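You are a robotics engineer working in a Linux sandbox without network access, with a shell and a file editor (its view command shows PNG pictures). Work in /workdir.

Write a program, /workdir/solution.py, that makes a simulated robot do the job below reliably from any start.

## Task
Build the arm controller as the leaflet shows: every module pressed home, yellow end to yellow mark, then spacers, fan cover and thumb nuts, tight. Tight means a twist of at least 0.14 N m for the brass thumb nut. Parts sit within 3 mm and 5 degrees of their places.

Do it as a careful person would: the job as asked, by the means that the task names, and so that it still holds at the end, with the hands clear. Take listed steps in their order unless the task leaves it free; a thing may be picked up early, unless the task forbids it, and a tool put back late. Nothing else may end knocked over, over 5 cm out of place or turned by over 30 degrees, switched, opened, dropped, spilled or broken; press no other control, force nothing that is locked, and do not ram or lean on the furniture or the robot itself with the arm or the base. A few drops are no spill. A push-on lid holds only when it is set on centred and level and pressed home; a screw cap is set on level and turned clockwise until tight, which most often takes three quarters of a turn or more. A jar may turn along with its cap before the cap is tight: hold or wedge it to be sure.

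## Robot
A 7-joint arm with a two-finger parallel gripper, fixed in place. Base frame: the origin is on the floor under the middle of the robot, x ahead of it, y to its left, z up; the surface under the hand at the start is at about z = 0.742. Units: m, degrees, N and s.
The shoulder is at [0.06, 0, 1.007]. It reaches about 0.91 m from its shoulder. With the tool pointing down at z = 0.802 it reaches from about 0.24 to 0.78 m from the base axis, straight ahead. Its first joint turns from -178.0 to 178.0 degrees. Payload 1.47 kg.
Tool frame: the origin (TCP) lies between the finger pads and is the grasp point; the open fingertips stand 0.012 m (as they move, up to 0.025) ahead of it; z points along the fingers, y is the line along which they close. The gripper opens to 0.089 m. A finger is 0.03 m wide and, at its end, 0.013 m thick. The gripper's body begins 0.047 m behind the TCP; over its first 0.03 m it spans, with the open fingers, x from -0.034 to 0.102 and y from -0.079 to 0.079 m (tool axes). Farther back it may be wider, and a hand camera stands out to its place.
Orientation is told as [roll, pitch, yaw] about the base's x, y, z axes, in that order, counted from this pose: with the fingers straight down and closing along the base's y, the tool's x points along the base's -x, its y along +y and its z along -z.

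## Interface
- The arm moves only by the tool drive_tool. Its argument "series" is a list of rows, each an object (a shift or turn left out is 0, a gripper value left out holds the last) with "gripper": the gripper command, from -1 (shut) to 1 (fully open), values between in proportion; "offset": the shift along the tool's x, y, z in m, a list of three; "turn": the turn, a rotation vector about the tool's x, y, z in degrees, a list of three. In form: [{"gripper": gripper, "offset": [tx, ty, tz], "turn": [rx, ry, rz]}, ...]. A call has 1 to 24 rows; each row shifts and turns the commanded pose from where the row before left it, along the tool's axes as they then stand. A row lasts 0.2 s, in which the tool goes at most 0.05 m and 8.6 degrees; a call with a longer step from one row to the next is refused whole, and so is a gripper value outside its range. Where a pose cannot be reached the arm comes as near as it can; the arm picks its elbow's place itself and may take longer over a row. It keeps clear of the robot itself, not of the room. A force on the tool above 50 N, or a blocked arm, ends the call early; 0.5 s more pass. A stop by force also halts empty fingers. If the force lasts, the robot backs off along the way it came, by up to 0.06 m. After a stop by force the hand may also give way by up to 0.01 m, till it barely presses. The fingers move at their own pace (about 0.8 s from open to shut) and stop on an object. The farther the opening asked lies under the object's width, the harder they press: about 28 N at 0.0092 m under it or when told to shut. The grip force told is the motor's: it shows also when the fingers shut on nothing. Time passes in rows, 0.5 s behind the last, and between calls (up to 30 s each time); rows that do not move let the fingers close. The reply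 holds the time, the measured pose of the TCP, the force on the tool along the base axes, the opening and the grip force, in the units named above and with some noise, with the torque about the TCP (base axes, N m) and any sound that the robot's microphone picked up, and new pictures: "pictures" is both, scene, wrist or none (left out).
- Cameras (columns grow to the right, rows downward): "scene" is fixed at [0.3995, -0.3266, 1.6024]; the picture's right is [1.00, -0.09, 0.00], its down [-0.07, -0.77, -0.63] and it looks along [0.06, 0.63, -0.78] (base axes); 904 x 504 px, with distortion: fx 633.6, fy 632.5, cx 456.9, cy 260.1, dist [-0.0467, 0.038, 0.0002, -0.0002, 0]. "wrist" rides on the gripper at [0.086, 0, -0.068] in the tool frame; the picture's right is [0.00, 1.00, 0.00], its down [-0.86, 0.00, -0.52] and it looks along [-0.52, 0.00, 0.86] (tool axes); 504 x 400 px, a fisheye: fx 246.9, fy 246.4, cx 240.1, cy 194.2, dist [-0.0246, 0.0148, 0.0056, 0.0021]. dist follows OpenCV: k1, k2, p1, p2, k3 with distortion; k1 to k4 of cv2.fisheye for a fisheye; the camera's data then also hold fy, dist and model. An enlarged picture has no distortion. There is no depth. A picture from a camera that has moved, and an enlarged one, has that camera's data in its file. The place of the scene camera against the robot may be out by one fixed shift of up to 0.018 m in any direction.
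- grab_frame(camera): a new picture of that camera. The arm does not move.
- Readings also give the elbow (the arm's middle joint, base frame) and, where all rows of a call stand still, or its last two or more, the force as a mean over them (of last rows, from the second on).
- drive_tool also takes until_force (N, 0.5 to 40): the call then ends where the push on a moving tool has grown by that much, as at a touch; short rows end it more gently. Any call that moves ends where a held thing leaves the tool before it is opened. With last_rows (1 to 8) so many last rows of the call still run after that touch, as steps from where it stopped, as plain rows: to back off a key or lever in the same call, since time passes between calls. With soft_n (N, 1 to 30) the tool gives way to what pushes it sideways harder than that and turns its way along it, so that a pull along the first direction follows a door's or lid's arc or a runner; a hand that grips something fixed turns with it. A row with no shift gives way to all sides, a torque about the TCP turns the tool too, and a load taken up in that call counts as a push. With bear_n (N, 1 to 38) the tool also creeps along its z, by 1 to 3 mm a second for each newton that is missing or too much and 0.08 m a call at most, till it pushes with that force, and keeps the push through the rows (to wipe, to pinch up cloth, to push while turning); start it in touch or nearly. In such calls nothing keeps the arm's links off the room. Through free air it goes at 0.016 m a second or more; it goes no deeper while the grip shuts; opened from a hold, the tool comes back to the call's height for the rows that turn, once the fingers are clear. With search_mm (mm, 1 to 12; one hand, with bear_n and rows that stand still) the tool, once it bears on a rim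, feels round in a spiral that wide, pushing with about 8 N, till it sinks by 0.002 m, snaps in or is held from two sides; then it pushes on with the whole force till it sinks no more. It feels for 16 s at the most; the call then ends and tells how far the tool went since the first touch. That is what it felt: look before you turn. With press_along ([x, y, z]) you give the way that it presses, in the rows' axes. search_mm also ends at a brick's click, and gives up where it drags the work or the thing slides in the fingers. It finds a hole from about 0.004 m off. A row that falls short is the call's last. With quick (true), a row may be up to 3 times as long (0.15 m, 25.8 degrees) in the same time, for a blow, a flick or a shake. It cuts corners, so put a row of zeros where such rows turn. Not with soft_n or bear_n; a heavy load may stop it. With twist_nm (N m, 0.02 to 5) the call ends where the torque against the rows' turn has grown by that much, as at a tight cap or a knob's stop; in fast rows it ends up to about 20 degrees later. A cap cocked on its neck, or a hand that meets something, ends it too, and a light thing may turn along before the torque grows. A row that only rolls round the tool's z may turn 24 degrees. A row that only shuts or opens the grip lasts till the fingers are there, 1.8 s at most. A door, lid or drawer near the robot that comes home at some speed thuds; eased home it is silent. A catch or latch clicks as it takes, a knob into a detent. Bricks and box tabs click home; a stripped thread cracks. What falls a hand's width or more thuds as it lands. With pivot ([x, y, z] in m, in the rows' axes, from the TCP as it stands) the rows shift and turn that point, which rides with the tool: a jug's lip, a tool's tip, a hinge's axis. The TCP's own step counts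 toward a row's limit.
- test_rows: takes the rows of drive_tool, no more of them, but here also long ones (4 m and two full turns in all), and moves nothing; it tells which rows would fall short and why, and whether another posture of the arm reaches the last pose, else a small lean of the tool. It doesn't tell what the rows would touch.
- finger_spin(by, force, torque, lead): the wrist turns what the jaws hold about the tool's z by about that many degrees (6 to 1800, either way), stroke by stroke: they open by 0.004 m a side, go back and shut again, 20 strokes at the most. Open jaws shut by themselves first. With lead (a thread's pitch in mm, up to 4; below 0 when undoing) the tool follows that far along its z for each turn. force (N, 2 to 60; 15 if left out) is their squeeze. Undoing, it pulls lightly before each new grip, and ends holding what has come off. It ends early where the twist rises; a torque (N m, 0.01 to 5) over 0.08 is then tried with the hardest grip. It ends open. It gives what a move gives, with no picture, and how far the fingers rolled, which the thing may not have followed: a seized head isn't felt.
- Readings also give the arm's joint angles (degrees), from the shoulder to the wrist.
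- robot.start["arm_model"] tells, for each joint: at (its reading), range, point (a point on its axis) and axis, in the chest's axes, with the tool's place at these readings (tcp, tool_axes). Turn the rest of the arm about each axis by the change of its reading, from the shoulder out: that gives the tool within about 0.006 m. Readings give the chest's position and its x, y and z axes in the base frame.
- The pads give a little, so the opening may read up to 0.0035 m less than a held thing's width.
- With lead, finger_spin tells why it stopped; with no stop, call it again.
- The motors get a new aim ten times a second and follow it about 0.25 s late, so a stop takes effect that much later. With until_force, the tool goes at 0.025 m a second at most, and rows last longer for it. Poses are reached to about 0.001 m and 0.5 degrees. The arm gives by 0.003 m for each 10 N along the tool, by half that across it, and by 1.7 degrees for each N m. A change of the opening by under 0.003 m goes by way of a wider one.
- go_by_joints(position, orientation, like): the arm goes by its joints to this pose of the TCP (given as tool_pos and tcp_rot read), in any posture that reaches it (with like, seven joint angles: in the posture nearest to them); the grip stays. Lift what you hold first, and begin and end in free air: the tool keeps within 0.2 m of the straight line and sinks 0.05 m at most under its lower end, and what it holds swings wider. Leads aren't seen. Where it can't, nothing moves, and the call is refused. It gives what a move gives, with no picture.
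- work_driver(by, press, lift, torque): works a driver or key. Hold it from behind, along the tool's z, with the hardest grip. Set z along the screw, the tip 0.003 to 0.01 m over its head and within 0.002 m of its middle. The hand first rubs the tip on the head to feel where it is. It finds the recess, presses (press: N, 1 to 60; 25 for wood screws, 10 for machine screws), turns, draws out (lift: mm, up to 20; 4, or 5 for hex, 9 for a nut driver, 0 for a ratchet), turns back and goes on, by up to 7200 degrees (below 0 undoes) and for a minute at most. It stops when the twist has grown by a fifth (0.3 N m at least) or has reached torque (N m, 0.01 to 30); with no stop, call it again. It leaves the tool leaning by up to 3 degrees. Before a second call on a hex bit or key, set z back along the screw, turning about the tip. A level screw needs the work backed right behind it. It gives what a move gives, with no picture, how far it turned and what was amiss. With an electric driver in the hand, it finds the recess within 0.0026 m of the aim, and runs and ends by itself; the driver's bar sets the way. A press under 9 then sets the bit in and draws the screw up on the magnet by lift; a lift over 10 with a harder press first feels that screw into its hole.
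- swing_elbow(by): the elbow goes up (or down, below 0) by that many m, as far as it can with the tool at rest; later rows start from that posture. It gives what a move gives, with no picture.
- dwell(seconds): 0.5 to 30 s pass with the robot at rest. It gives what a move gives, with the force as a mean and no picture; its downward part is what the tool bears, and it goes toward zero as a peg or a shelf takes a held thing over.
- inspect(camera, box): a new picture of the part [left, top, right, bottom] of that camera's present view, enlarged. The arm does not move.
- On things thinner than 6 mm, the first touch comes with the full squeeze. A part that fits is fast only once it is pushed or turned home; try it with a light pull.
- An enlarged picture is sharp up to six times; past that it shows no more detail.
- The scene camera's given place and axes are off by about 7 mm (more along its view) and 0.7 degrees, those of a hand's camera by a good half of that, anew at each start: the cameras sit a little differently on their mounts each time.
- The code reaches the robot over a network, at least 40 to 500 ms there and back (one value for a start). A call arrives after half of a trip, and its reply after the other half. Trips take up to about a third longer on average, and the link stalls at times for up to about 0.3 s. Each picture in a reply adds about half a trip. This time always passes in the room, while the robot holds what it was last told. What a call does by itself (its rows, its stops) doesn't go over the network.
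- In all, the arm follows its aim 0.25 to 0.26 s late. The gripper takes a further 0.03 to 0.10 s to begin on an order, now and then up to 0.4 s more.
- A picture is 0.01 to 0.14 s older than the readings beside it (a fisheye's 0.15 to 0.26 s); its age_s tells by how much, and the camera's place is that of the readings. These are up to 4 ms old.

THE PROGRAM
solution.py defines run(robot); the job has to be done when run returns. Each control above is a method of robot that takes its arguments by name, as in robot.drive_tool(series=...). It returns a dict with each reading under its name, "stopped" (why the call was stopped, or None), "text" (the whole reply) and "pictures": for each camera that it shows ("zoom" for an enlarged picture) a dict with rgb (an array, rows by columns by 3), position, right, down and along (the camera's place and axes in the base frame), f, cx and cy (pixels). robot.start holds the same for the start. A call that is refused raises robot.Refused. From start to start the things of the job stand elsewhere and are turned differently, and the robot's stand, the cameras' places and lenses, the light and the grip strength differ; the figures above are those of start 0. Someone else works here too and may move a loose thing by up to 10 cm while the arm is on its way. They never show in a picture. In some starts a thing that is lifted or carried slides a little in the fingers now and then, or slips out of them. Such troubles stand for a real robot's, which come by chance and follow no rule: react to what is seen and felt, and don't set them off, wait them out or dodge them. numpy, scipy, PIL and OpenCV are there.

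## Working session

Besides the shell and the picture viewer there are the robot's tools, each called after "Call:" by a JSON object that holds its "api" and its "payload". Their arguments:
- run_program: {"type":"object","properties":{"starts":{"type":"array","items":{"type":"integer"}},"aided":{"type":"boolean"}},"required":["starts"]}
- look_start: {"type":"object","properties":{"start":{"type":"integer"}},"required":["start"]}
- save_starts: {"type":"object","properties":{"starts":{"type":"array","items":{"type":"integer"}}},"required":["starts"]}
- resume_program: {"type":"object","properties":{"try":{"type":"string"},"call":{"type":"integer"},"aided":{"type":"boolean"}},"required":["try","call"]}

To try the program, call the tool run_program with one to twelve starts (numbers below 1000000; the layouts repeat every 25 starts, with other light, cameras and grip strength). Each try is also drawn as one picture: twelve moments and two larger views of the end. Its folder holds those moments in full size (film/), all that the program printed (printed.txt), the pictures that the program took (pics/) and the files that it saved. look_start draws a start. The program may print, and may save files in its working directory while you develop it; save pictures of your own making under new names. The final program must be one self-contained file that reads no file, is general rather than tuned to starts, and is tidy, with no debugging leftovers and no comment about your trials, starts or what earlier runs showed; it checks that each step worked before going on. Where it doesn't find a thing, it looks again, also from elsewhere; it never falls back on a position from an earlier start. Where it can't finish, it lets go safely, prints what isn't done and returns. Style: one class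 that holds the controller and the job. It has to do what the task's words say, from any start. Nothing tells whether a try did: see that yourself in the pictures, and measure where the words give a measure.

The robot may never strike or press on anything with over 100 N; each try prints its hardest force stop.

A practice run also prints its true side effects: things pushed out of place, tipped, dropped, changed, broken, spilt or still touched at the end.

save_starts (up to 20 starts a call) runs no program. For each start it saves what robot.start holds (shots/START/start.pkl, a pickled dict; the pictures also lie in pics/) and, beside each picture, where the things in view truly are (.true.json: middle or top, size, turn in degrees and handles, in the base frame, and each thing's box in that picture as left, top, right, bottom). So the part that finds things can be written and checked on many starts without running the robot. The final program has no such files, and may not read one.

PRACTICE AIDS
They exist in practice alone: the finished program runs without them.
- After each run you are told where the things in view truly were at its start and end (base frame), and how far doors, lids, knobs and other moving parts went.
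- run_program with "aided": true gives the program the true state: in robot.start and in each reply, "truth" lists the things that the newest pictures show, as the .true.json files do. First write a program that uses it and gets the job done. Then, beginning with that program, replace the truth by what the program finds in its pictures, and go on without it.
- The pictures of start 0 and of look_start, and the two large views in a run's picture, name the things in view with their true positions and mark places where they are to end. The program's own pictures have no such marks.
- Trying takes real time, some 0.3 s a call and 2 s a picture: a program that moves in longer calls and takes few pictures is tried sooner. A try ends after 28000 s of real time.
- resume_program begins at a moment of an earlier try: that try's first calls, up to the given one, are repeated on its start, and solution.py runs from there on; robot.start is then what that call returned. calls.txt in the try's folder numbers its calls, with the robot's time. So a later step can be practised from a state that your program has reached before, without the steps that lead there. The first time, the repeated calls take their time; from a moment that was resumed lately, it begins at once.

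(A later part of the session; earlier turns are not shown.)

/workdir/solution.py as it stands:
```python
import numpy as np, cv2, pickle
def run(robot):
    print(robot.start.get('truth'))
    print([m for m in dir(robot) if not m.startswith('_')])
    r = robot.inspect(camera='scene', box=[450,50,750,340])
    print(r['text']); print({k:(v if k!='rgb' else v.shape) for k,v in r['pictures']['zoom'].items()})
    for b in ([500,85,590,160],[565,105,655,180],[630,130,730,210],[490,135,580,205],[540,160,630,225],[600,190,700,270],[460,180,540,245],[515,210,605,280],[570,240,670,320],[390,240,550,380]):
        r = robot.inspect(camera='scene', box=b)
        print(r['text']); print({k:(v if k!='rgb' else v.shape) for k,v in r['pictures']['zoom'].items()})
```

View /workdir/tmp/a.png

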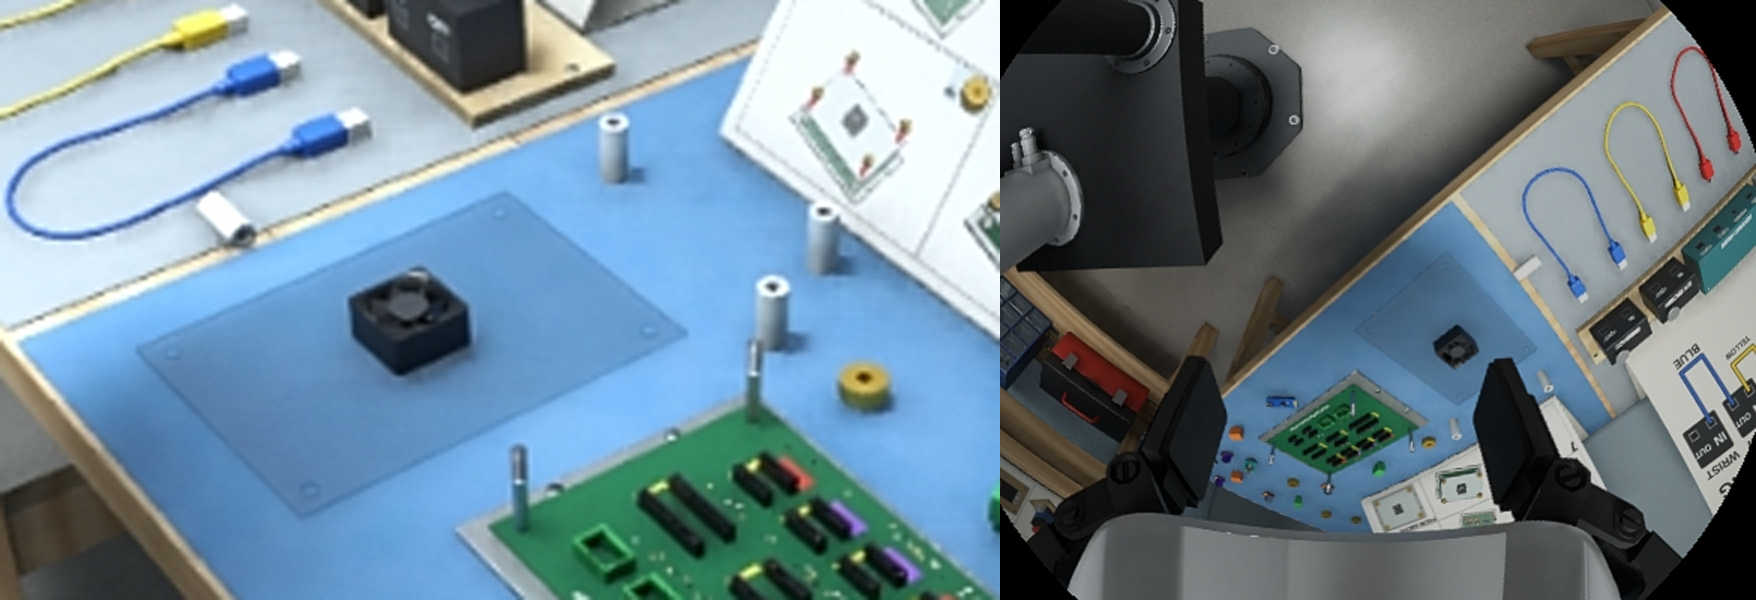

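```bash
mkdir -p /workdir/dev && cd /workdir && cat > dev/base.py <<'EOF'
import numpy as np, cv2, pickle, time, os
from scipy.spatial.transform import Rotation as Rot
np.set_printoptions(precision=4, suppress=True, linewidth=160)
R0=np.diag([-1.,1,-1])
def rpy(r): return Rot.from_euler('xyz',r,degrees=True).as_matrix()@R0
def down(yaw): return rpy([0,0,yaw])
def rays(p,uv):
    uv=np.asarray(uv,float).reshape(-1,1,2)
    K=np.array([[p['f'],0,p['cx']],[0,p.get('fy',p['f']),p['cy']],[0,0,1]])
    if p.get('model')=='fisheye': n=cv2.fisheye.undistortPoints(uv,K,np.array(p['dist'],float))
    elif 'dist' in p: n=cv2.undistortPoints(uv,K,np.array(p['dist'],float))
    else: n=cv2.undistortPoints(uv,K,None)
    n=np.c_[n.reshape(-1,2),np.ones(len(uv))]
    return n@np.array([p['right'],p['down'],p['along']])
def onplane(p,uv,z):
    d=rays(p,uv); o=np.array(p['position']); return o+d*((z-o[2])/d[:,2:3])
def project(p,X):
    c=(np.asarray(X,float).reshape(-1,3)-p['position'])@np.array([p['right'],p['down'],p['along']]).T
    K=np.array([[p['f'],0,p['cx']],[0,p.get('fy',p['f']),p['cy']],[0,0,1]])
    if p.get('model')=='fisheye': return cv2.fisheye.projectPoints(c.reshape(-1,1,3),np.zeros(3),np.zeros(3),K,np.array(p['dist'],float))[0].reshape(-1,2)
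    if 'dist' in p: return cv2.projectPoints(c,np.zeros(3),np.zeros(3),K,np.array(p['dist'],float))[0].reshape(-1,2)
    return c[:,:2]/c[:,2:]*p['f']+[p['cx'],p['cy']]
class Dev:
    def __init__(s,robot):
        s.r=robot; s.last=robot.start; s.log=[]; s.n=0
        s.p=np.array(s.last['tool_pos']); s.R=rpy(s.last['tcp_rot'])
        s.wrist=robot.start['pictures'].get('wrist')
    def call(s,name,tag='',**kw):
        t=time.time(); r=getattr(s.r,name)(**kw); s.n+=1
        if 'tool_pos' in r: s.last=r
        e={k:v for k,v in r.items() if k!='pictures'}
        e['pictures']={c:{k:v for k,v in p.items() if k!='rgb'} for c,p in (r.get('pictures') or {}).items()}
        e.update(name=name,tag=tag,n=s.n,kw=kw,pose=(s.last['tool_pos'],s.last['tcp_rot']),gap=s.last['finger_gap'])
        s.log.append(e)
        if 'tool_pos' in r: print(s.n,name,tag,'t',r['t'],r['tool_pos'],r['tcp_rot'],'F',r['wrist_force'],'M',r['moment'],'gap',r['finger_gap'],r['gripper_force'],'q',r['joint angles'],r['stopped'],'real %.1f'%(time.time()-t))
        else: print(s.n,name,tag,r['text'][:200],'real %.1f'%(time.time()-t))
        extra=[l for l in r['text'].split('\n') if l.split(':')[0] not in ('t','tool_pos','tcp_rot','wrist_force','moment','finger_gap','gripper_force','joint angles','elbow','chest position','chest axes')]
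        if extra and 'tool_pos' in r: print('     ',extra)
        return r
    def rows(s,p,R,step=0.04,turn=8.0):
        p=np.array(p,float); rv=Rot.from_matrix(s.R.T@R).as_rotvec()
        n=int(max(1,np.ceil(np.linalg.norm(p-s.p)/step),np.ceil(np.degrees(np.linalg.norm(rv))/turn)))
        out=[];Rk=s.R
        for i in range(n):
            out.append({'offset':(Rk.T@(p-s.p)/n).tolist(),'turn':np.degrees(rv/n).tolist()}); Rk=Rk@Rot.from_rotvec(rv/n).as_matrix()
        return out
    def sync(s): s.p=np.array(s.last['tool_pos']); s.R=rpy(s.last['tcp_rot'])
    def move(s,p,R=None,g=None,step=0.04,tag='',still=0,**kw):
        R=s.R if R is None else R
        rows=s.rows(p,R,step)+[{}]*still
        if g is not None: rows[0]=dict(rows[0],gripper=g)
        for i in range(0,len(rows),24): r=s.call('drive_tool',tag,series=rows[i:i+24],**kw)
        s.p=np.array(p,float); s.R=R
        e=np.array(r['tool_pos'])-s.p; a=np.degrees(Rot.from_matrix(rpy(r['tcp_rot'])@R.T).as_rotvec())
        print('      err mm',np.round(e*1e3,1),'deg',np.round(a,2))
        if r['stopped']: s.sync()
        return r
    def grip(s,w,**kw): return s.call('drive_tool','grip',series=[{'gripper':float(np.clip(w/0.089*2-1,-1,1))}],**kw)
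    def zoom(s,X,size,tag='',cam='wrist'):
        if cam=='wrist':
            R=rpy(s.last['tcp_rot']); M=np.array([[0,1,0],[-.8557,0,-.5174],[-.5174,0,.8557]])@R.T
            p=dict(f=246.9,fy=246.4,cx=240.1,cy=194.2,dist=[-0.0246,0.0148,0.0056,0.0021],model='fisheye',position=np.array(s.last['tool_pos'])+R@[0.086,0,-0.068],right=M[0],down=M[1],along=M[2]); W,H=504,400
        else: p=s.scene; W,H=904,504
        u,v=project(p,X)[0]; w=size/2;h=size/2*H/W
        u=np.clip(u,w,W-w);v=np.clip(v,h,H-h)
        return s.call('inspect',tag,camera=cam,box=[int(u-w),int(v-h),int(u+w),int(v+h)])
    def save(s): pickle.dump(s.log,open('log.pkl','wb'))
EOF
cat > dev/e1.py <<'EOF'
def run(robot):
    print(os.getcwd(), os.cpu_count(), os.path.exists('/workdir/dev/base.py'))
    t=time.time(); a=np.random.rand(500,500); [a@a for i in range(20)]; print('speed',time.time()-t)
    d=Dev(robot); d.scene=robot.start['pictures']['scene']
    B=onplane(d.scene,[[463,308]],0.752)[0]; print(B)
    try:
        for yaw,h,back in ((0,.16,0.0),(0,0.09,0),(-45,.09,0),(-90,0.09,0),(-135,.09,0),(-170,.12,0)):
            R=down(yaw); 
            p=B+[0,0,h]+R@[ (h+0.068)*0.35-0.086,0,0]
            d.move(p,R,tag='look',still=2,pictures='wrist')
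            d.zoom(B,280,'board')
            if yaw==-45:
                for dx,dy in((-.045,.045),(.045,-.045),(0,0)): d.zoom(B+[dx,dy,0],130,'boardz')
        d.call('grab_frame',camera='scene')
        T={x['name']:x for x in robot.start['truth']}
        for nm in ('teal power module','black radio module','blue processor stick','purple driver module','red driver module','orange relay','green terminal plug'):
            x=T[nm]; c=np.array(x['centre'])
            yaw=(x['yaw']+200)%180-200+(0 if (x['yaw']+200)%180-200>-160 else 180)
            for yw in (yaw,):
                R=down(yw); d.move(c+[0,0,.07]+R@[-0.02,0,0],R,tag=nm,still=2,pictures='wrist'); d.zoom(c,100,nm)
    finally: d.save()
EOF
cat dev/base.py dev/e1.py > solution.py
```

```text
(no output)
```

Call:
{"api": "run_program", "payload": {"starts": [1], "aided": true}}

```text
start 1: the program ran to its end; ended at 41 s after 30 calls; force stops 0; side effects: none; picture: runs/004_start1/film.png
truly, at the start (base frame, m): white cover spacer middle [0.366, 0.202, 0.758], turned -129.0 degrees; white cover spacer middle [0.311, 0.595, 0.758], turned -64.0 degrees; white cover spacer middle [0.266, 0.281, 0.758], turned 71.0 degrees; white cover spacer middle [0.224, 0.54, 0.758], turned -11.0 degrees; clear fan cover middle [0.271, 0.426, 0.753], turned 45.0 degrees; red driver module middle [0.334, 0.22, 0.753], turned -54.0 degrees; purple driver module middle [0.73, 0.145, 0.753], turned 133.0 degrees; purple driver module middle [0.663, 0.08, 0.753], turned -160.0 degrees; red driver module middle [0.473, 0.099, 0.753], turned 104.0 degrees; blue processor stick middle [0.699, 0.22, 0.749], turned -65.0 degrees; black radio module middle [0.627, 0.175, 0.749], turned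 19.0 degrees; teal power module middle [0.562, 0.205, 0.752], turned 127.0 degrees; orange relay middle [0.525, 0.021, 0.753], turned 42.0 degrees; orange relay middle [0.608, 0.304, 0.753], turned 22.0 degrees; green terminal plug middle [0.839, 0.291, 0.752], turned -52.0 degrees; green terminal plug middle [0.605, 0.232, 0.752], turned 177.0 degrees
truly, at the end (base frame, m): white cover spacer middle [0.366, 0.202, 0.758], turned -129.0 degrees; white cover spacer middle [0.311, 0.595, 0.758], turned -64.0 degrees; white cover spacer middle [0.266, 0.281, 0.758], turned 71.0 degrees; white cover spacer middle [0.224, 0.54, 0.758], turned -11.0 degrees; clear fan cover middle [0.271, 0.426, 0.753], turned 45.0 degrees; red driver module middle [0.334, 0.22, 0.753], turned -54.0 degrees; purple driver module middle [0.73, 0.145, 0.753], turned 133.0 degrees; purple driver module middle [0.663, 0.08, 0.753], turned -160.0 degrees; red driver module middle [0.473, 0.099, 0.753], turned 104.0 degrees; blue processor stick middle [0.699, 0.22, 0.749], turned -65.0 degrees; black radio module middle [0.627, 0.175, 0.749], turned 19.0 degrees; teal power module middle [0.562, 0.205, 0.752], turned 127.0 degrees; orange relay middle [0.525, 0.021, 0.753], turned 42.0 degrees; orange relay middle [0.608, 0.304, 0.753], turned 22.0 degrees; green terminal plug middle [0.839, 0.291, 0.752], turned -52.0 degrees; green terminal plug middle [0.605, 0.232, 0.752], turned 177.0 degrees
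 0.1 q [6.7, 37.6, 13.2, 89.8, -9.8, 54.0, -176.0] None real 2.8
      ['mean force: [-0.28, -0.09, -0.08]', "joints allow a turn about the tool's z of: [360.0, -20.0]"]
      err mm [-0.   0.6  1.1] deg [0.03 0.22 0.1 ]
20 inspect black radio module 4.84 times; it has an f, cx and cy of its own real 1.2
21 drive_tool blue processor stick t 24.9 [0.7083, 0.2025, 0.8203] [0.0, -0.1, -64.9] F [0.5, -0.5, 0.1] M [-0.02, 0.0, 0.02] gap 0.0891 0.1 q [18.2, 51.4, -1.4, 64.8, 1.1, 63.8, -98.3] None real 3.4
      ['mean force: [0.23, -0.5, 0.15]', "joints allow a turn about the tool's z of: [290.0, -90.0]"]
      err mm [0.8 0.6 1.3] deg [-0.09 -0.04  0.1 ]
22 inspect blue processor stick 4.84 times; it has an f, cx and cy of its own real 0.9
23 drive_tool purple driver module t 28.4 [0.6827, 0.0872, 0.8246] [0.2, 0.2, 20.1] F [-0.4, 0.5, 1.2] M [-0.01, 0.01, -0.02] gap 0.0891 0.0 q [-18.4, 45.6, 36.4, 83.5, -29.0, 60.6, -175.9] None real 3.3
      ['mean force: [-0.11, -0.01, -0.18]', "joints allow a turn about the tool's z of: [360.0, 0.0]"]
      err mm [0.9 0.4 1.6] deg [0.12 0.26 0.1 ]
24 inspect purple driver module 4.83 times; it has an f, cx and cy of its own real 1.4
25 drive_tool red driver module t 32.0 [0.478, 0.0793, 0.8243] [0.1, 0.0, -76.2] F [0.5, 0.6, 0.4] M [0.0, 0.02, 0.01] gap 0.0891 0.2 q [-19.8, 5.8, 30.4, 137.1, -4.7, 37.8, -89.6] None real 2.6
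      ['mean force: [0.01, 0.01, -0.09]', "joints allow a turn about the tool's z of: [260.0, -120.0]"]
      err mm [ 0.2 -0.3  1.3] deg [ 0.02 -0.1  -0.2 ]
26 inspect red driver module 4.84 times; it has an f, cx and cy of its own real 1.0
27 drive_tool orange relay t 35.4 [0.5893, 0.2962, 0.8244] [-0.2, -0.1, -157.7] F [-1.0, 0.3, -0.3] M [0.04, 0.02, 0.01] gap 0.0891 0.1 q [15.2, 36.4, 17.3, 91.9, -12.4, 53.7, 14.4] None real 3.2
      ['mean force: [0.03, 0.14, 0.19]', "joints allow a turn about the tool's z of: [190.0, -210.0]"]
      err mm [-0.2 -0.3  1.4] deg [0.15 0.17 0.3 ]
28 inspect orange relay 4.83 times; it has an f, cx and cy of its own real 1.3
29 drive_tool green terminal plug t 40.6 [0.6249, 0.2314, 0.8243] [0.1, 0.1, -3.0] F [-0.2, 0.0, 0.4] M [-0.02, -0.01, -0.01] gap 0.0891 0.0 q [-11.4, 45.4, 44.7, 89.2, -35.0, 60.2, -134.4] None real 3.7
      ['mean force: [0.22, 0.22, -0.1]', "joints allow a turn about the tool's z of: [360.0, -50.0]"]
      err mm [-0.1  0.4  2.3] deg [ 0.11  0.09 -0.  ]
30 inspect green terminal plug 4.84 times; it has an f, cx and cy of its own real 1.3
```

```bash
cd /workdir; head -45 runs/004_start1/printed.txt | cut -c1-260; ls runs/004_start1 runs/004_start1/pics | tr '\n' ' '
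cat > dev/mont.py <<'EOF'
import sys,cv2,numpy as np,glob
out,cols,scale=sys.argv[1],int(sys.argv[2]),float(sys.argv[3])
L=[]
for f in sys.argv[4:]:
    im=cv2.imread(f); im=cv2.resize(im,None,fx=scale,fy=scale,interpolation=cv2.INTER_CUBIC if scale>1 else cv2.INTER_AREA)
    cv2.putText(im,f.split('/')[-1][:-4],(4,14),0,.5,(0,255,255),1); L.append(im)
h=max(i.shape[0] for i in L);w=max(i.shape[1] for i in L)
M=np.zeros((h*((len(L)+cols-1)//cols),w*cols,3),np.uint8)
for k,i in enumerate(L): M[k//cols*h:k//cols*h+i.shape[0],k%cols*w:k%cols*w+i.shape[1]]=i
cv2.imwrite(out,M)
EOF
python3 dev/mont.py tmp/a.png 4 1 $(ls runs/004_start1/pics/*.png | sed -n 3,14p)
```

```text
/workdir/runs/004_start1 2 True
speed 0.12607216835021973
[0.4532 0.28   0.752 ]
1 drive_tool look t 2.5 [0.4606, 0.2799, 0.9118] [0.0, 0.0, 0.0] F [-0.7, -0.2, 0.5] M [0.01, 0.01, -0.01] gap 0.0891 0.1 q [44.5, 7.1, -9.9, 118.0, 1.5, 55.0, -146.2] None real 2.4
      ['mean force: [0.25, 0.01, -0.45]', "joints allow a turn about the tool's z of: [320.0, -30.0]"]
      err mm [ 1.2 -0.1 -0.2] deg [0. 0. 0.]
2 inspect board 1.30 times; it has an f, cx and cy of its own real 1.0
3 drive_tool look t 4.2 [0.4844, 0.2809, 0.842] [0.0, 0.0, 0.0] F [0.1, 0.1, 0.2] M [0.02, 0.0, 0.01] gap 0.0891 0.2 q [42.2, 16.8, -9.2, 117.8, 3.7, 45.8, -149.2] None real 1.6
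      ['mean force: [0.05, 0.58, -0.17]', "joints allow a turn about the tool's z of: [360.0, -30.0]"]
      err mm [0.5 0.9 0. ] deg [0. 0. 0.]
4 inspect board 1.30 times; it has an f, cx and cy of its own real 1.0
5 drive_tool look t 6.6 [0.4757, 0.2591, 0.8422] [0.1, 0.1, -45.1] F [0.3, -0.9, -0.9] M [-0.02, -0.02, 0.01] gap 0.0891 0.1 q [49.1, 14.0, -17.7, 122.4, 6.3, 44.4, -107.5] None real 2.2
      ['mean force: [-0.22, 0.07, 0.3]', "joints allow a turn about the tool's z of: [320.0, -70.0]"]
      err mm [0.8 0.8 0.2] deg [ 0.14 -0.   -0.1 ]
6 inspect board 1.31 times; it has an f, cx and cy of its own real 1.2
7 inspect boardz 2.90 times; it has an f, cx and cy of its own real 0.7
8 inspect boardz 3.65 times; it has an f, cx and cy of its own real 0.7
9 inspect boardz 3.53 times; it has an f, cx and cy of its own real 0.8
10 drive_tool look t 9.5 [0.4536, 0.2499, 0.8427] [0.2, 0.2, -90.1] F [0.3, -0.1, -0.5] M [0.01, 0.0, 0.01] gap 0.0891 0.0 q [53.6, 10.0, -21.5, 127.8, 5.5, 42.7, -61.5] None real 1.9
      ['mean force: [-0.16, -0.15, -0.22]', "joints allow a turn about the tool's z of: [270.0, -110.0]"]
      err mm [0.4 0.6 0.7] deg [ 0.2 -0.2 -0.1]
11 inspect board 1.31 times; it has an f, cx and cy of its own real 0.8
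12 drive_tool look t 11.9 [0.4315, 0.2589, 0.8424] [0.2, 0.2, -134.9] F [-0.6, 0.4, 0.1] M [0.0, 0.02, 0.01] gap 0.0891 0.0 q [58.1, 7.8, -23.4, 130.7, 4.5, 42.0, -13.5] None real 1.9
      ['mean force: [0.19, -0.08, -0.13]', "joints allow a turn about the tool's z of: [230.0, -160.0]"]
      err mm [0.1 0.6 0.4] deg [ 0.   -0.28  0.1 ]
13 inspect board 1.31 times; it has an f, cx and cy of its own real 1.3
14 drive_tool look t 14.1 [0.4337, 0.2767, 0.8723] [0.0, 0.2, -170.0] F [-0.4, 0.3, -0.3] M [-0.04, 0.01, -0.01] gap 0.0891 0.1 q [60.5, 6.6, -24.4, 126.3, 3.5, 47.5, 23.9] None real 2.2
      ['mean force: [-0.23, 0.29, 0.18]', "joints allow a turn about the tool's z of: [150.0, -200.0]"]
      err mm [0.4 0.2 0.3] deg [ 0.03 -0.2   0.  ]
15 inspect board 1.31 times; it has an f, cx and cy of its own real 1.1
16 grab_frame  taken real 1.3
17 drive_tool teal power module t 18.5 [0.575, 0.1888, 0.8226] [0.1, -0.2, -53.0] F [-0.8, 0.6, -0.6] M [0.01, -0.01, 0.02] gap 0.0891 0.0 q [34.1, 25.8, -15.2, 108.7, 8.9, 46.5, -112.8] None real 3.3
      ['mean force: [0.01, 0.09, -0.02]', "joints allow a turn about the tool's z of: [320.0, -70.0]"]
      err mm [ 1.  -0.2  0.6] deg [-0.1 -0.2  0. ]
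18 inspect teal power module 4.84 times; it has an f, cx and cy of its own real 0.8
19 drive_tool black radio module t 21.5 [0.6459, 0.1821, 0.8201] [0.1, 0.2, 19.1] F [0.3, 0.4, -0.6] M [0.0, -0.01, -0.01] gap 0.0891 0.1 q [6.7, 37.6, 13.2, 89.8, -9.8, 54.0, -176.0] None real 2.8
      ['mean force: [-0.28, -0.09, -0.08]', "joints allow a turn about the tool's z of: [360.0, -20.0]"]
      err mm [-0.   0.6  1.1] deg [0.03 0.22 0.1 ]
20 inspect black radio module 4.84 times; it has an f, cx and cy of its own real 1.2
21 drive_tool blue processor stick t 24.9 [0.7083, 0.2025, 0.8203] [0.0, -0.1, -64.9] F [0.5, -0.5, 0.1] M [-0.02, 0.0, 0.02] gap 0.0891 0.1 q [18.2, 51.4, -1.4, 64.8, 1.1, 63.8, -98.3] None real 3.4
      ['mean force: [0.23, -0.5, 0.15]', "joints allow a turn about the tool's z of: [290.0, -90.0]"]
      err mm [0.8 0.6 1.3] deg [-0.09 -0.04  0.1 ]
22 inspect blue processor stick 4.84 times; it has an f, cx and cy of its own real 0.9
23 drive_tool purple driver module t 28.4 [0.6827, 0.0872, 0.8246] [0.2, 0.2, 20.1] F [-0.4, 0.5, 1.2] M [-0.01, 0.01, -0.02] gap 0.0891 0.0 q [-18.4, 45.6, 36.4, 83.5, -29.0, 60.6, -175.9] None real 3.3
      ['mean force: [-0.11, -0.01, -0.18]', "joints allow a turn about the tool's z of: [360.0, 0.0]"]
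runs/004_start1: calls.txt film film.png log.pkl pics printed.txt solution.py  runs/004_start1/pics: 000_scene.json 000_scene.png 000_wrist.json 000_wrist.png 001_wrist.json 001_wrist.png 002_zoom.json 002_zoom.png 003_wrist.json 003_wrist.png 004_zoom.json 004_zoom.png 005_wrist.json 005_wrist.png 007_zoom.json 007_zoom.png 008_zoom.json 008_zoom.png 009_zoom.json 009_zoom.png 010_zoom.json 010_zoom.png 011_wrist.json 011_wrist.png 012_zoom.json 012_zoom.png 013_wrist.json 013_wrist.png 015_zoom.json 015_zoom.png 016_wrist.json 016_wrist.png 017_zoom.json 017_zoom.png 018_scene.json 018_scene.png 019_wrist.json 019_wrist.png 020_zoom.json 020_zoom.png 021_wrist.json 021_wrist.png 023_zoom.json 023_zoom.png 024_wrist.json 024_wrist.png 025_zoom.json 025_zoom.png 026_wrist.json 026_wrist.png 028_zoom.json 028_zoom.png 029_wrist.json 029_wrist.png 030_zoom.json 030_zoom.png 031_wrist.json 031_wrist.png 033_zoom.json 033_zoom.png 034_wrist.json 034_wrist.png 036_zoom.json 036_zoom.png 
```

View /workdir/tmp/a.png

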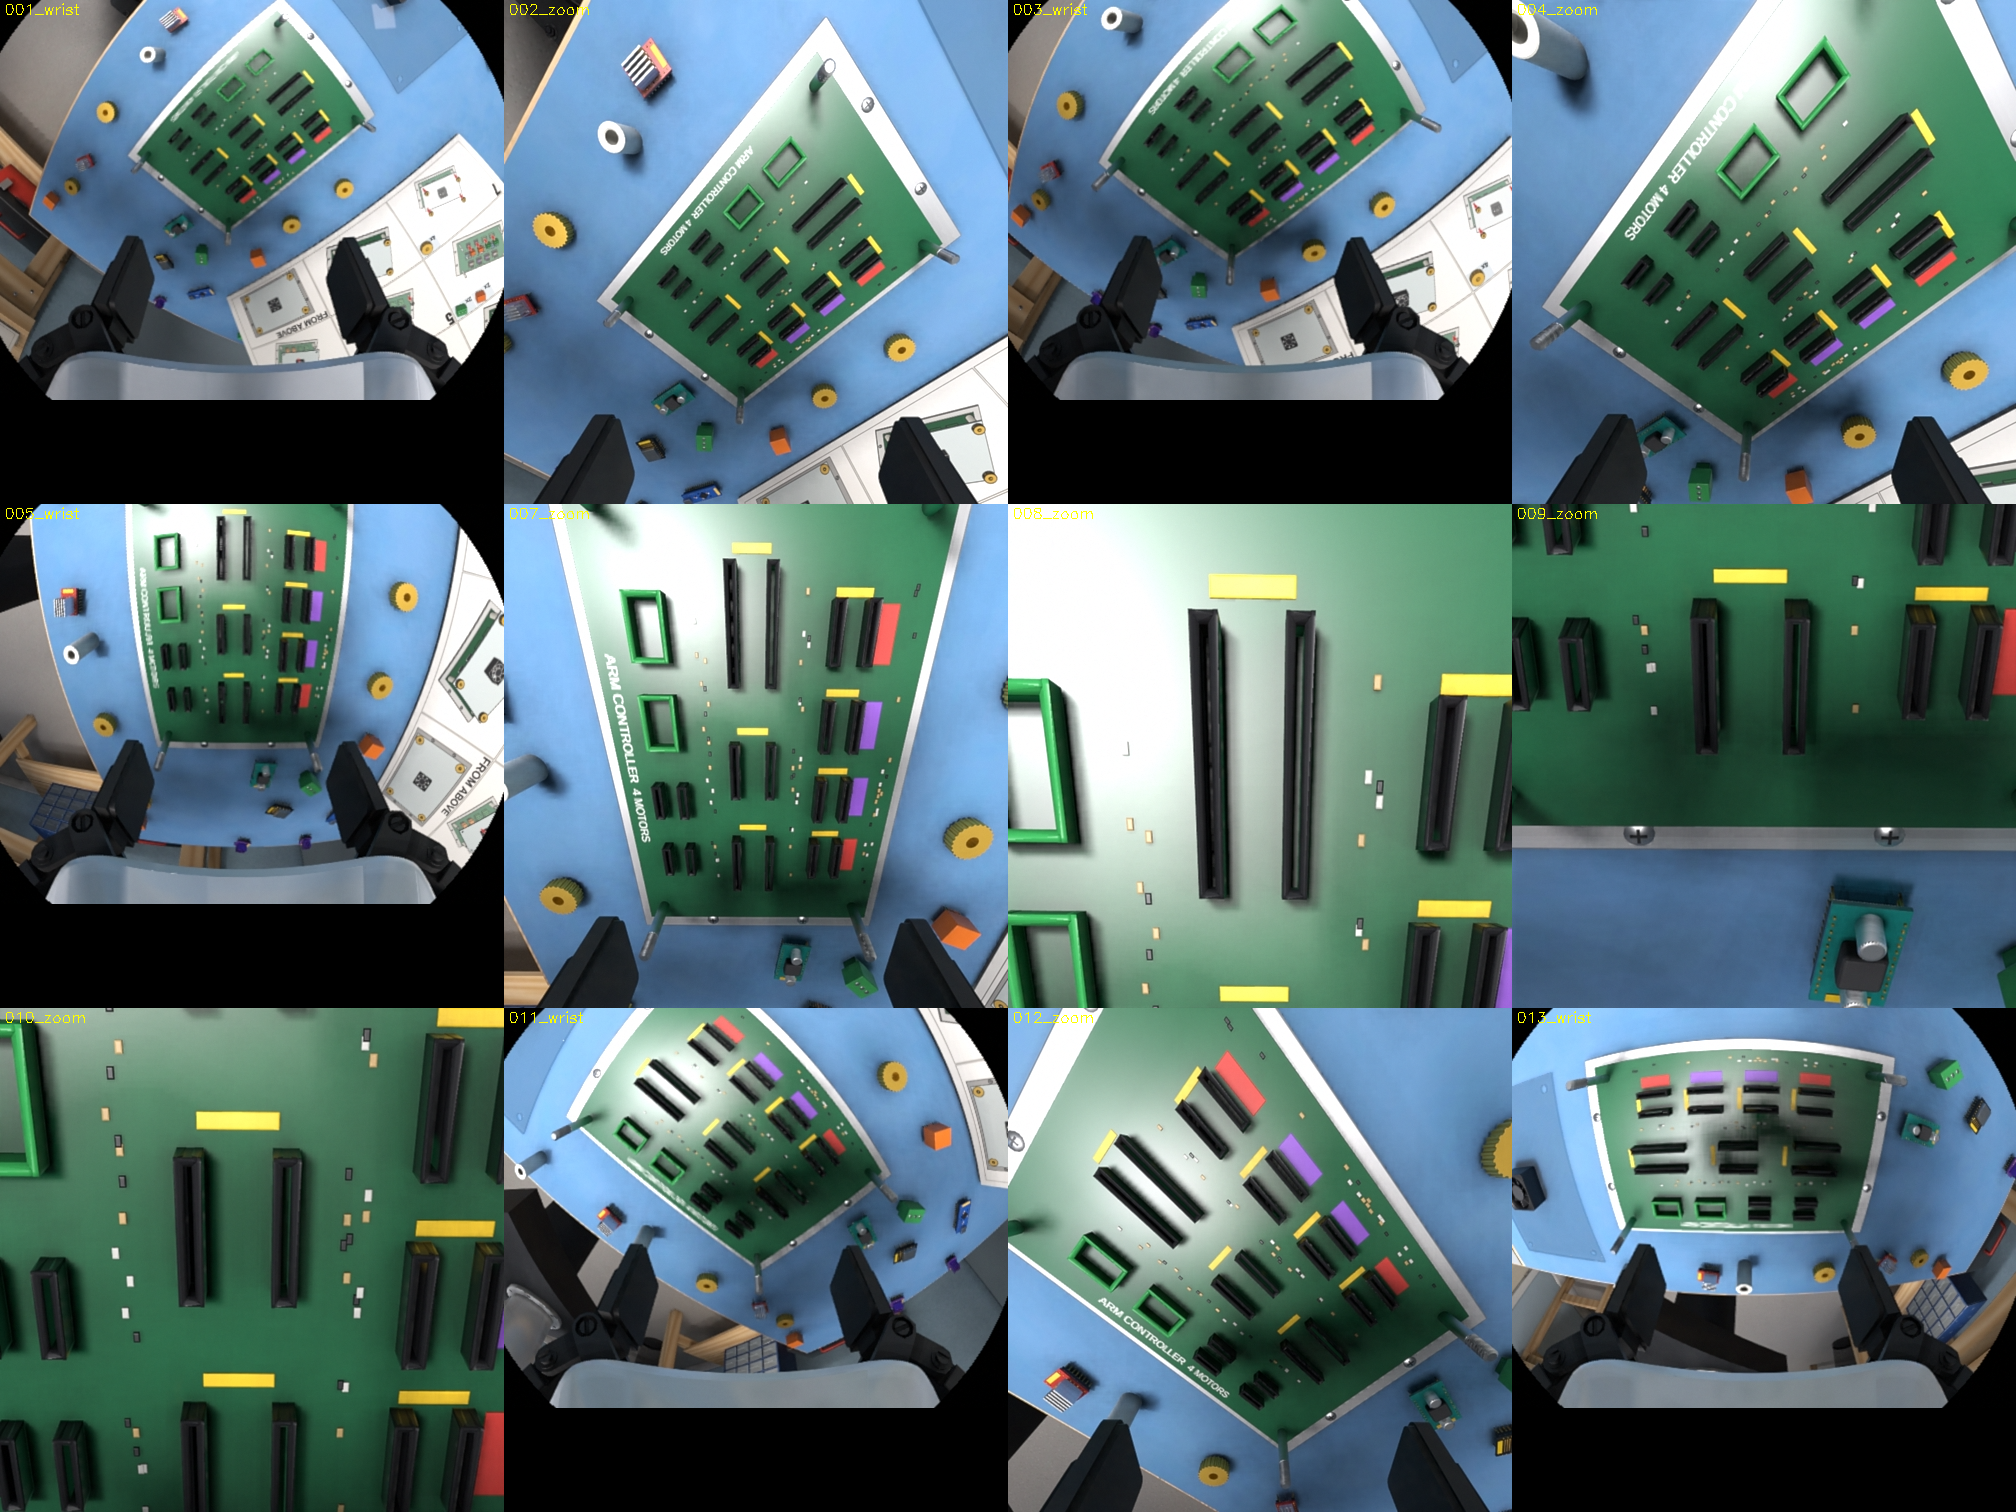

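```bash
cd /workdir && python3 dev/mont.py tmp/a.png 4 1 $(ls runs/004_start1/pics/*.png | sed -n '19,40p' | grep zoom) runs/004_start1/pics/019_wrist.png; cat runs/004_start1/pics/020_zoom.json runs/004_start1/pics/019_wrist.json
```

```text
{"position": [0.5225, 0.2587, 0.8898], "right": [0.7986, 0.6018, 0.0003], "down": [0.5142, -0.6827, 0.5192], "along": [0.3127, -0.4145, -0.8546], "f": 1194.1, "cx": 262.8, "cy": 387.7, "age_s": 0.22}{"position": [0.5224, 0.2587, 0.8897], "right": [0.7984, 0.6021, 0.0], "down": [0.5146, -0.6824, 0.5192], "along": [0.3127, -0.4145, -0.8547], "f": 246.9, "cx": 240.1, "cy": 194.2, "fy": 246.4, "dist": [-0.0246, 0.0148, 0.0056, 0.0021], "model": "fisheye", "age_s": 0.213}
```

View /workdir/tmp/a.png

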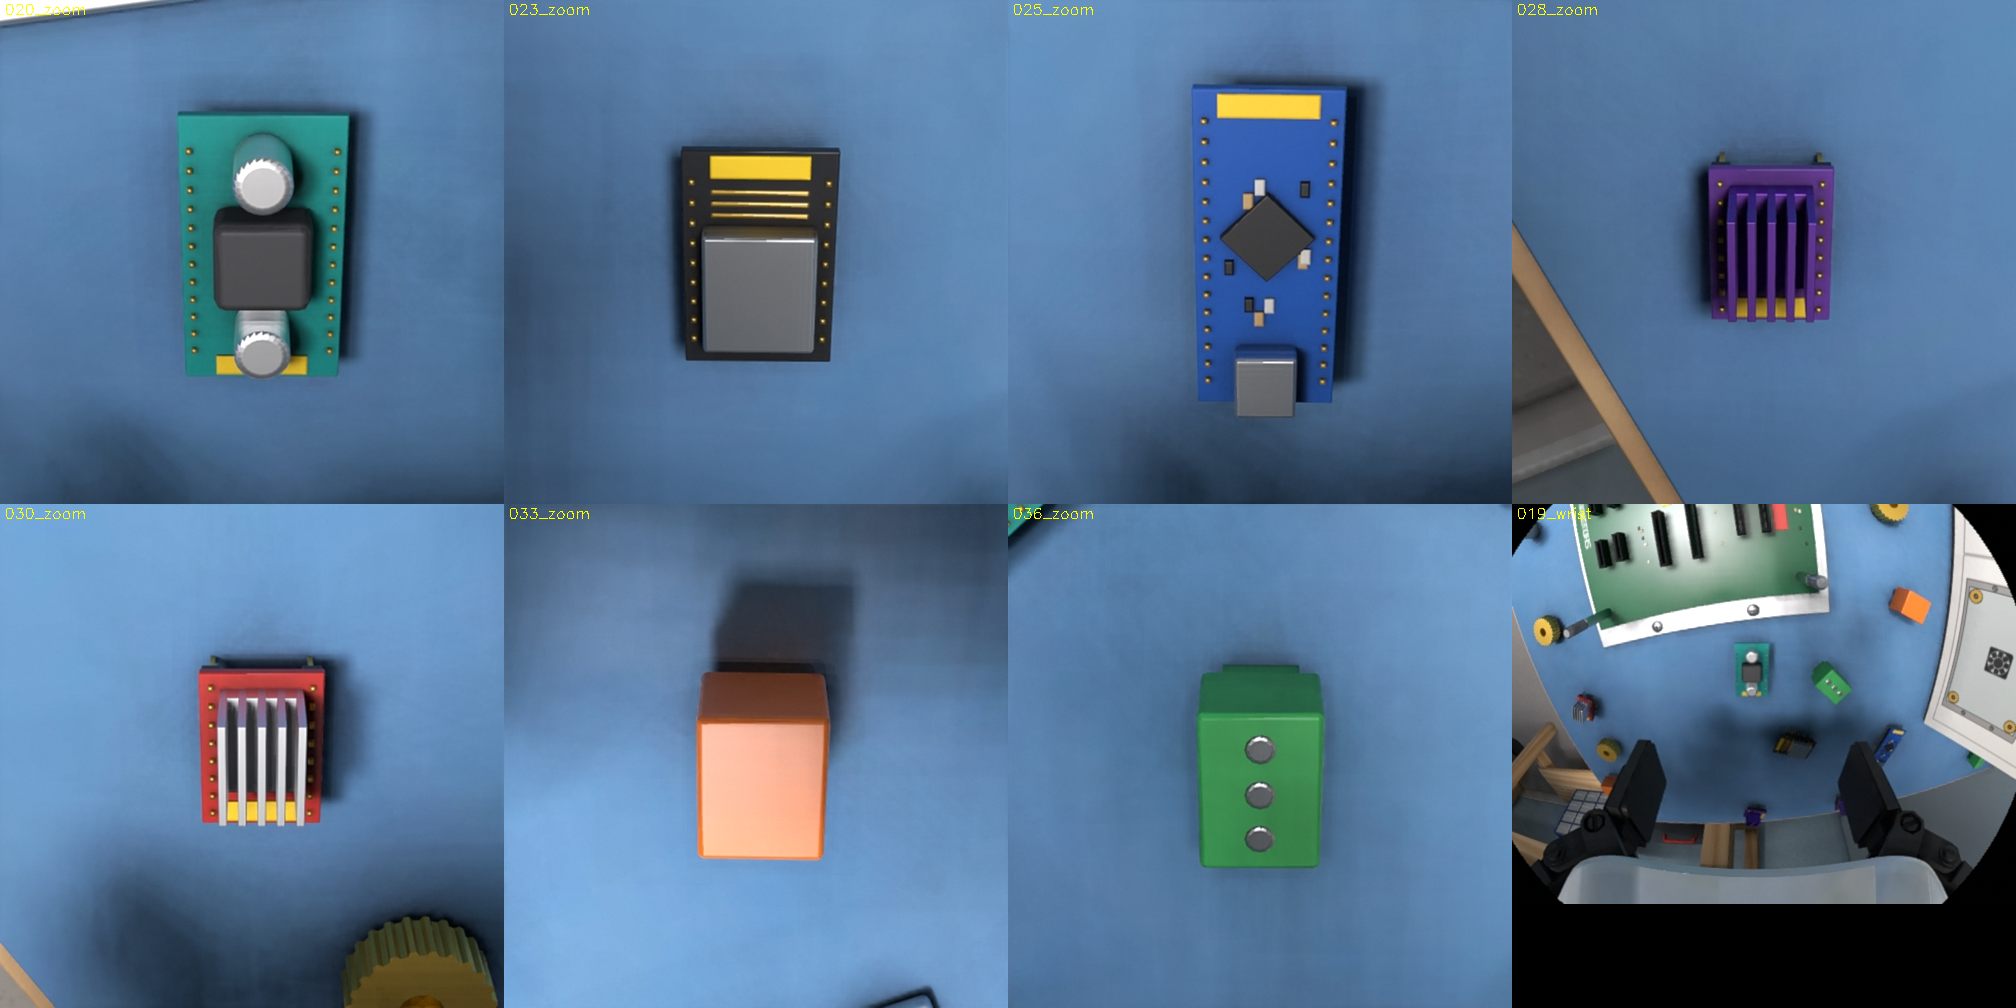

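```bash
cd /workdir && cat > dev/load.py <<'EOF'
import sys; sys.path.insert(0,'/workdir/dev')
from base import *
import glob, json
def load_run(run):
    out=[]
    for f in sorted(glob.glob(f'{run}/pics/*.png')):
        p=json.load(open(f[:-4]+'.json'))
        for k in ('position','right','down','along'): p[k]=np.array(p[k])
        p['file']=f; p['rgb']=cv2.imread(f)[:,:,::-1].copy(); out.append(p)
    return out
def with_log(run):
    pics=load_run(run); log=pickle.load(open(f'{run}/log.pkl','rb'))
    pics=[p for p in pics if not os.path.basename(p['file']).startswith('000')]
    i=0
    for e in log:
        for c in e['pictures']:
            if c=='both': continue
            pics[i].update(tag=e['tag'],pose=e['pose'],cam=c,gap=e.get('gap'),kw=e['kw']); i+=1
    return pics
EOF
python3 - <<'EOF'
import sys; sys.path.insert(0,'/workdir/dev')
from load import *
P=with_log('/workdir/runs/004_start1')
for p in P:
    if p['cam']=='scene':continue
    R=rpy(p['pose'][1]); C=np.array([p['right'],p['down'],p['along']])
    M=C@R
    print(p['file'][-13:],p['tag'][:8],(R.T@(p['position']-p['pose'][0]))*1e3, M[2],M[0])
p=[q for q in P if '007_' in q['file']][0]
B=np.array([0.4532,0.28,0.752]); a=np.radians(-45)
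def rect(p,z,s=5):
    u,v=np.meshgrid(np.arange(-120*s,120*s)/s/1e3,np.arange(90*s,-90*s,-1)/s/1e3)
    X=np.stack([B[0]+u*np.cos(a)-v*np.sin(a),B[1]+u*np.sin(a)+v*np.cos(a),u*0+z],-1)
    uv=project(p,X).reshape(*u.shape,2).astype(np.float32)
    return cv2.remap(p['rgb'],uv,None,cv2.INTER_CUBIC)
im=rect([q for q in P if '015_' in q['file']][0],0.752)[:,:,::-1].copy()
for k in range(-120,121,10):
    cv2.line(im,(600+k*5,0),(600+k*5,8),(0,255,255)); 
    if k%20==0: cv2.putText(im,str(k),(590+k*5,22),0,.4,(0,255,255))
    cv2.line(im,(0,450-k*5),(8,450-k*5),(0,255,255))
    if k%20==0: cv2.putText(im,str(k),(10,454-k*5),0,.4,(0,255,255))
cv2.imwrite('/workdir/tmp/a.png',im)
EOF
```

```text
001_wrist.png look [ 86.8   0.3 -67.5] [-0.5163 -0.0001  0.8564] [0.0003 1.     0.0004]
/002_zoom.png board [ 86.9   0.4 -67.5] [-0.5165 -0.0001  0.8563] [0.0004 1.     0.0004]
003_wrist.png look [ 86.9   0.5 -67.7] [-0.5161 -0.0001  0.8565] [0.0009 1.     0.0007]
/004_zoom.png board [ 86.9   0.5 -67.7] [-0.5162 -0.0001  0.8564] [0.0009 1.     0.0006]
005_wrist.png look [ 87.3749   0.1068 -67.4475] [-0.5165  0.0003  0.8563] [0.0008 1.     0.0002]
/007_zoom.png board [ 87.3749   0.1068 -67.4475] [-0.5165  0.0004  0.8563] [0.001  1.     0.0002]
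/008_zoom.png boardz [ 87.3749   0.1068 -67.4475] [-0.5165  0.0005  0.8562] [0.0013 1.0001 0.0002]
/009_zoom.png boardz [ 87.3749   0.1068 -67.4475] [-0.5165  0.0005  0.8562] [0.0013 1.     0.0002]
/010_zoom.png boardz [ 87.3749   0.1068 -67.4475] [-0.5165  0.0005  0.8562] [0.0013 1.     0.0002]
011_wrist.png look [ 87.235   -0.5162 -67.4981] [-0.5174 -0.0006  0.8557] [-0.      1.      0.0006]
/012_zoom.png board [ 87.2351  -0.4162 -67.4978] [-0.5174 -0.0006  0.8557] [0.0001 1.     0.0007]
013_wrist.png look [ 86.6462  -0.6035 -67.5005] [-0.5178 -0.001   0.8555] [0.0007 1.     0.0016]
/015_zoom.png board [ 86.6462  -0.6035 -67.5005] [-0.5178 -0.0008  0.8555] [0.0009 1.     0.0016]
016_wrist.png look [ 86.3937  -0.852  -67.6988] [-0.5176  0.0007  0.8556] [ 0.0003  1.     -0.0007]
/017_zoom.png board [ 86.3933  -0.852  -67.5988] [-0.5178  0.001   0.8556] [ 0.0006  1.     -0.0008]
019_wrist.png teal pow [ 87.2453   0.1763 -67.4047] [-0.5162 -0.0012  0.8565] [0.0004 1.     0.0017]
/020_zoom.png teal pow [ 87.1848   0.2563 -67.5044] [-0.5162 -0.0012  0.8564] [0.     1.     0.0014]
021_wrist.png black ra [ 86.7862   0.7748 -67.5962] [-0.5164  0.001   0.8564] [ 0.0002  1.     -0.001 ]
/023_zoom.png black ra [ 86.7535   0.8693 -67.5962] [-0.5164  0.001   0.8563] [ 0.0001  1.     -0.001 ]
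024_wrist.png blue pro [ 87.2022  -0.1754 -67.6523] [-0.5167 -0.001   0.8562] [0.     0.9999 0.0013]
/025_zoom.png blue pro [ 87.2024  -0.1754 -67.5523] [-0.5168 -0.0009  0.8562] [0.0004 1.     0.0014]
026_wrist.png purple d [ 86.6793   0.8822 -67.5952] [-0.5166 -0.0005  0.8562] [-0.0008  1.      0.0001]
/028_zoom.png purple d [ 86.7385   1.0101 -67.4945] [-0.5163 -0.0005  0.8564] [-0.0011  1.     -0.    ]
029_wrist.png red driv [ 86.9491  -0.0463 -67.7002] [-0.5164 -0.0008  0.8564] [0.0004 1.0001 0.0012]
/030_zoom.png red driv [ 86.9491  -0.0463 -67.7002] [-0.5164 -0.0008  0.8564] [0.0007 1.     0.0013]
031_wrist.png orange r [ 86.7584  -0.7044 -67.2495] [-0.5177  0.      0.8555] [-0.      1.     -0.0001]
/033_zoom.png orange r [ 86.7584  -0.7044 -67.2495] [-0.5176  0.0001  0.8556] [ 0.0002  1.0001 -0.0001]
034_wrist.png green te [ 86.8767   0.8783 -67.547 ] [-0.516   0.0002  0.8566] [ 0.0002  1.     -0.0001]
/036_zoom.png green te [ 86.7767   0.8834 -67.4472] [-0.5161  0.0001  0.8566] [ 0.      1.     -0.0001]
```

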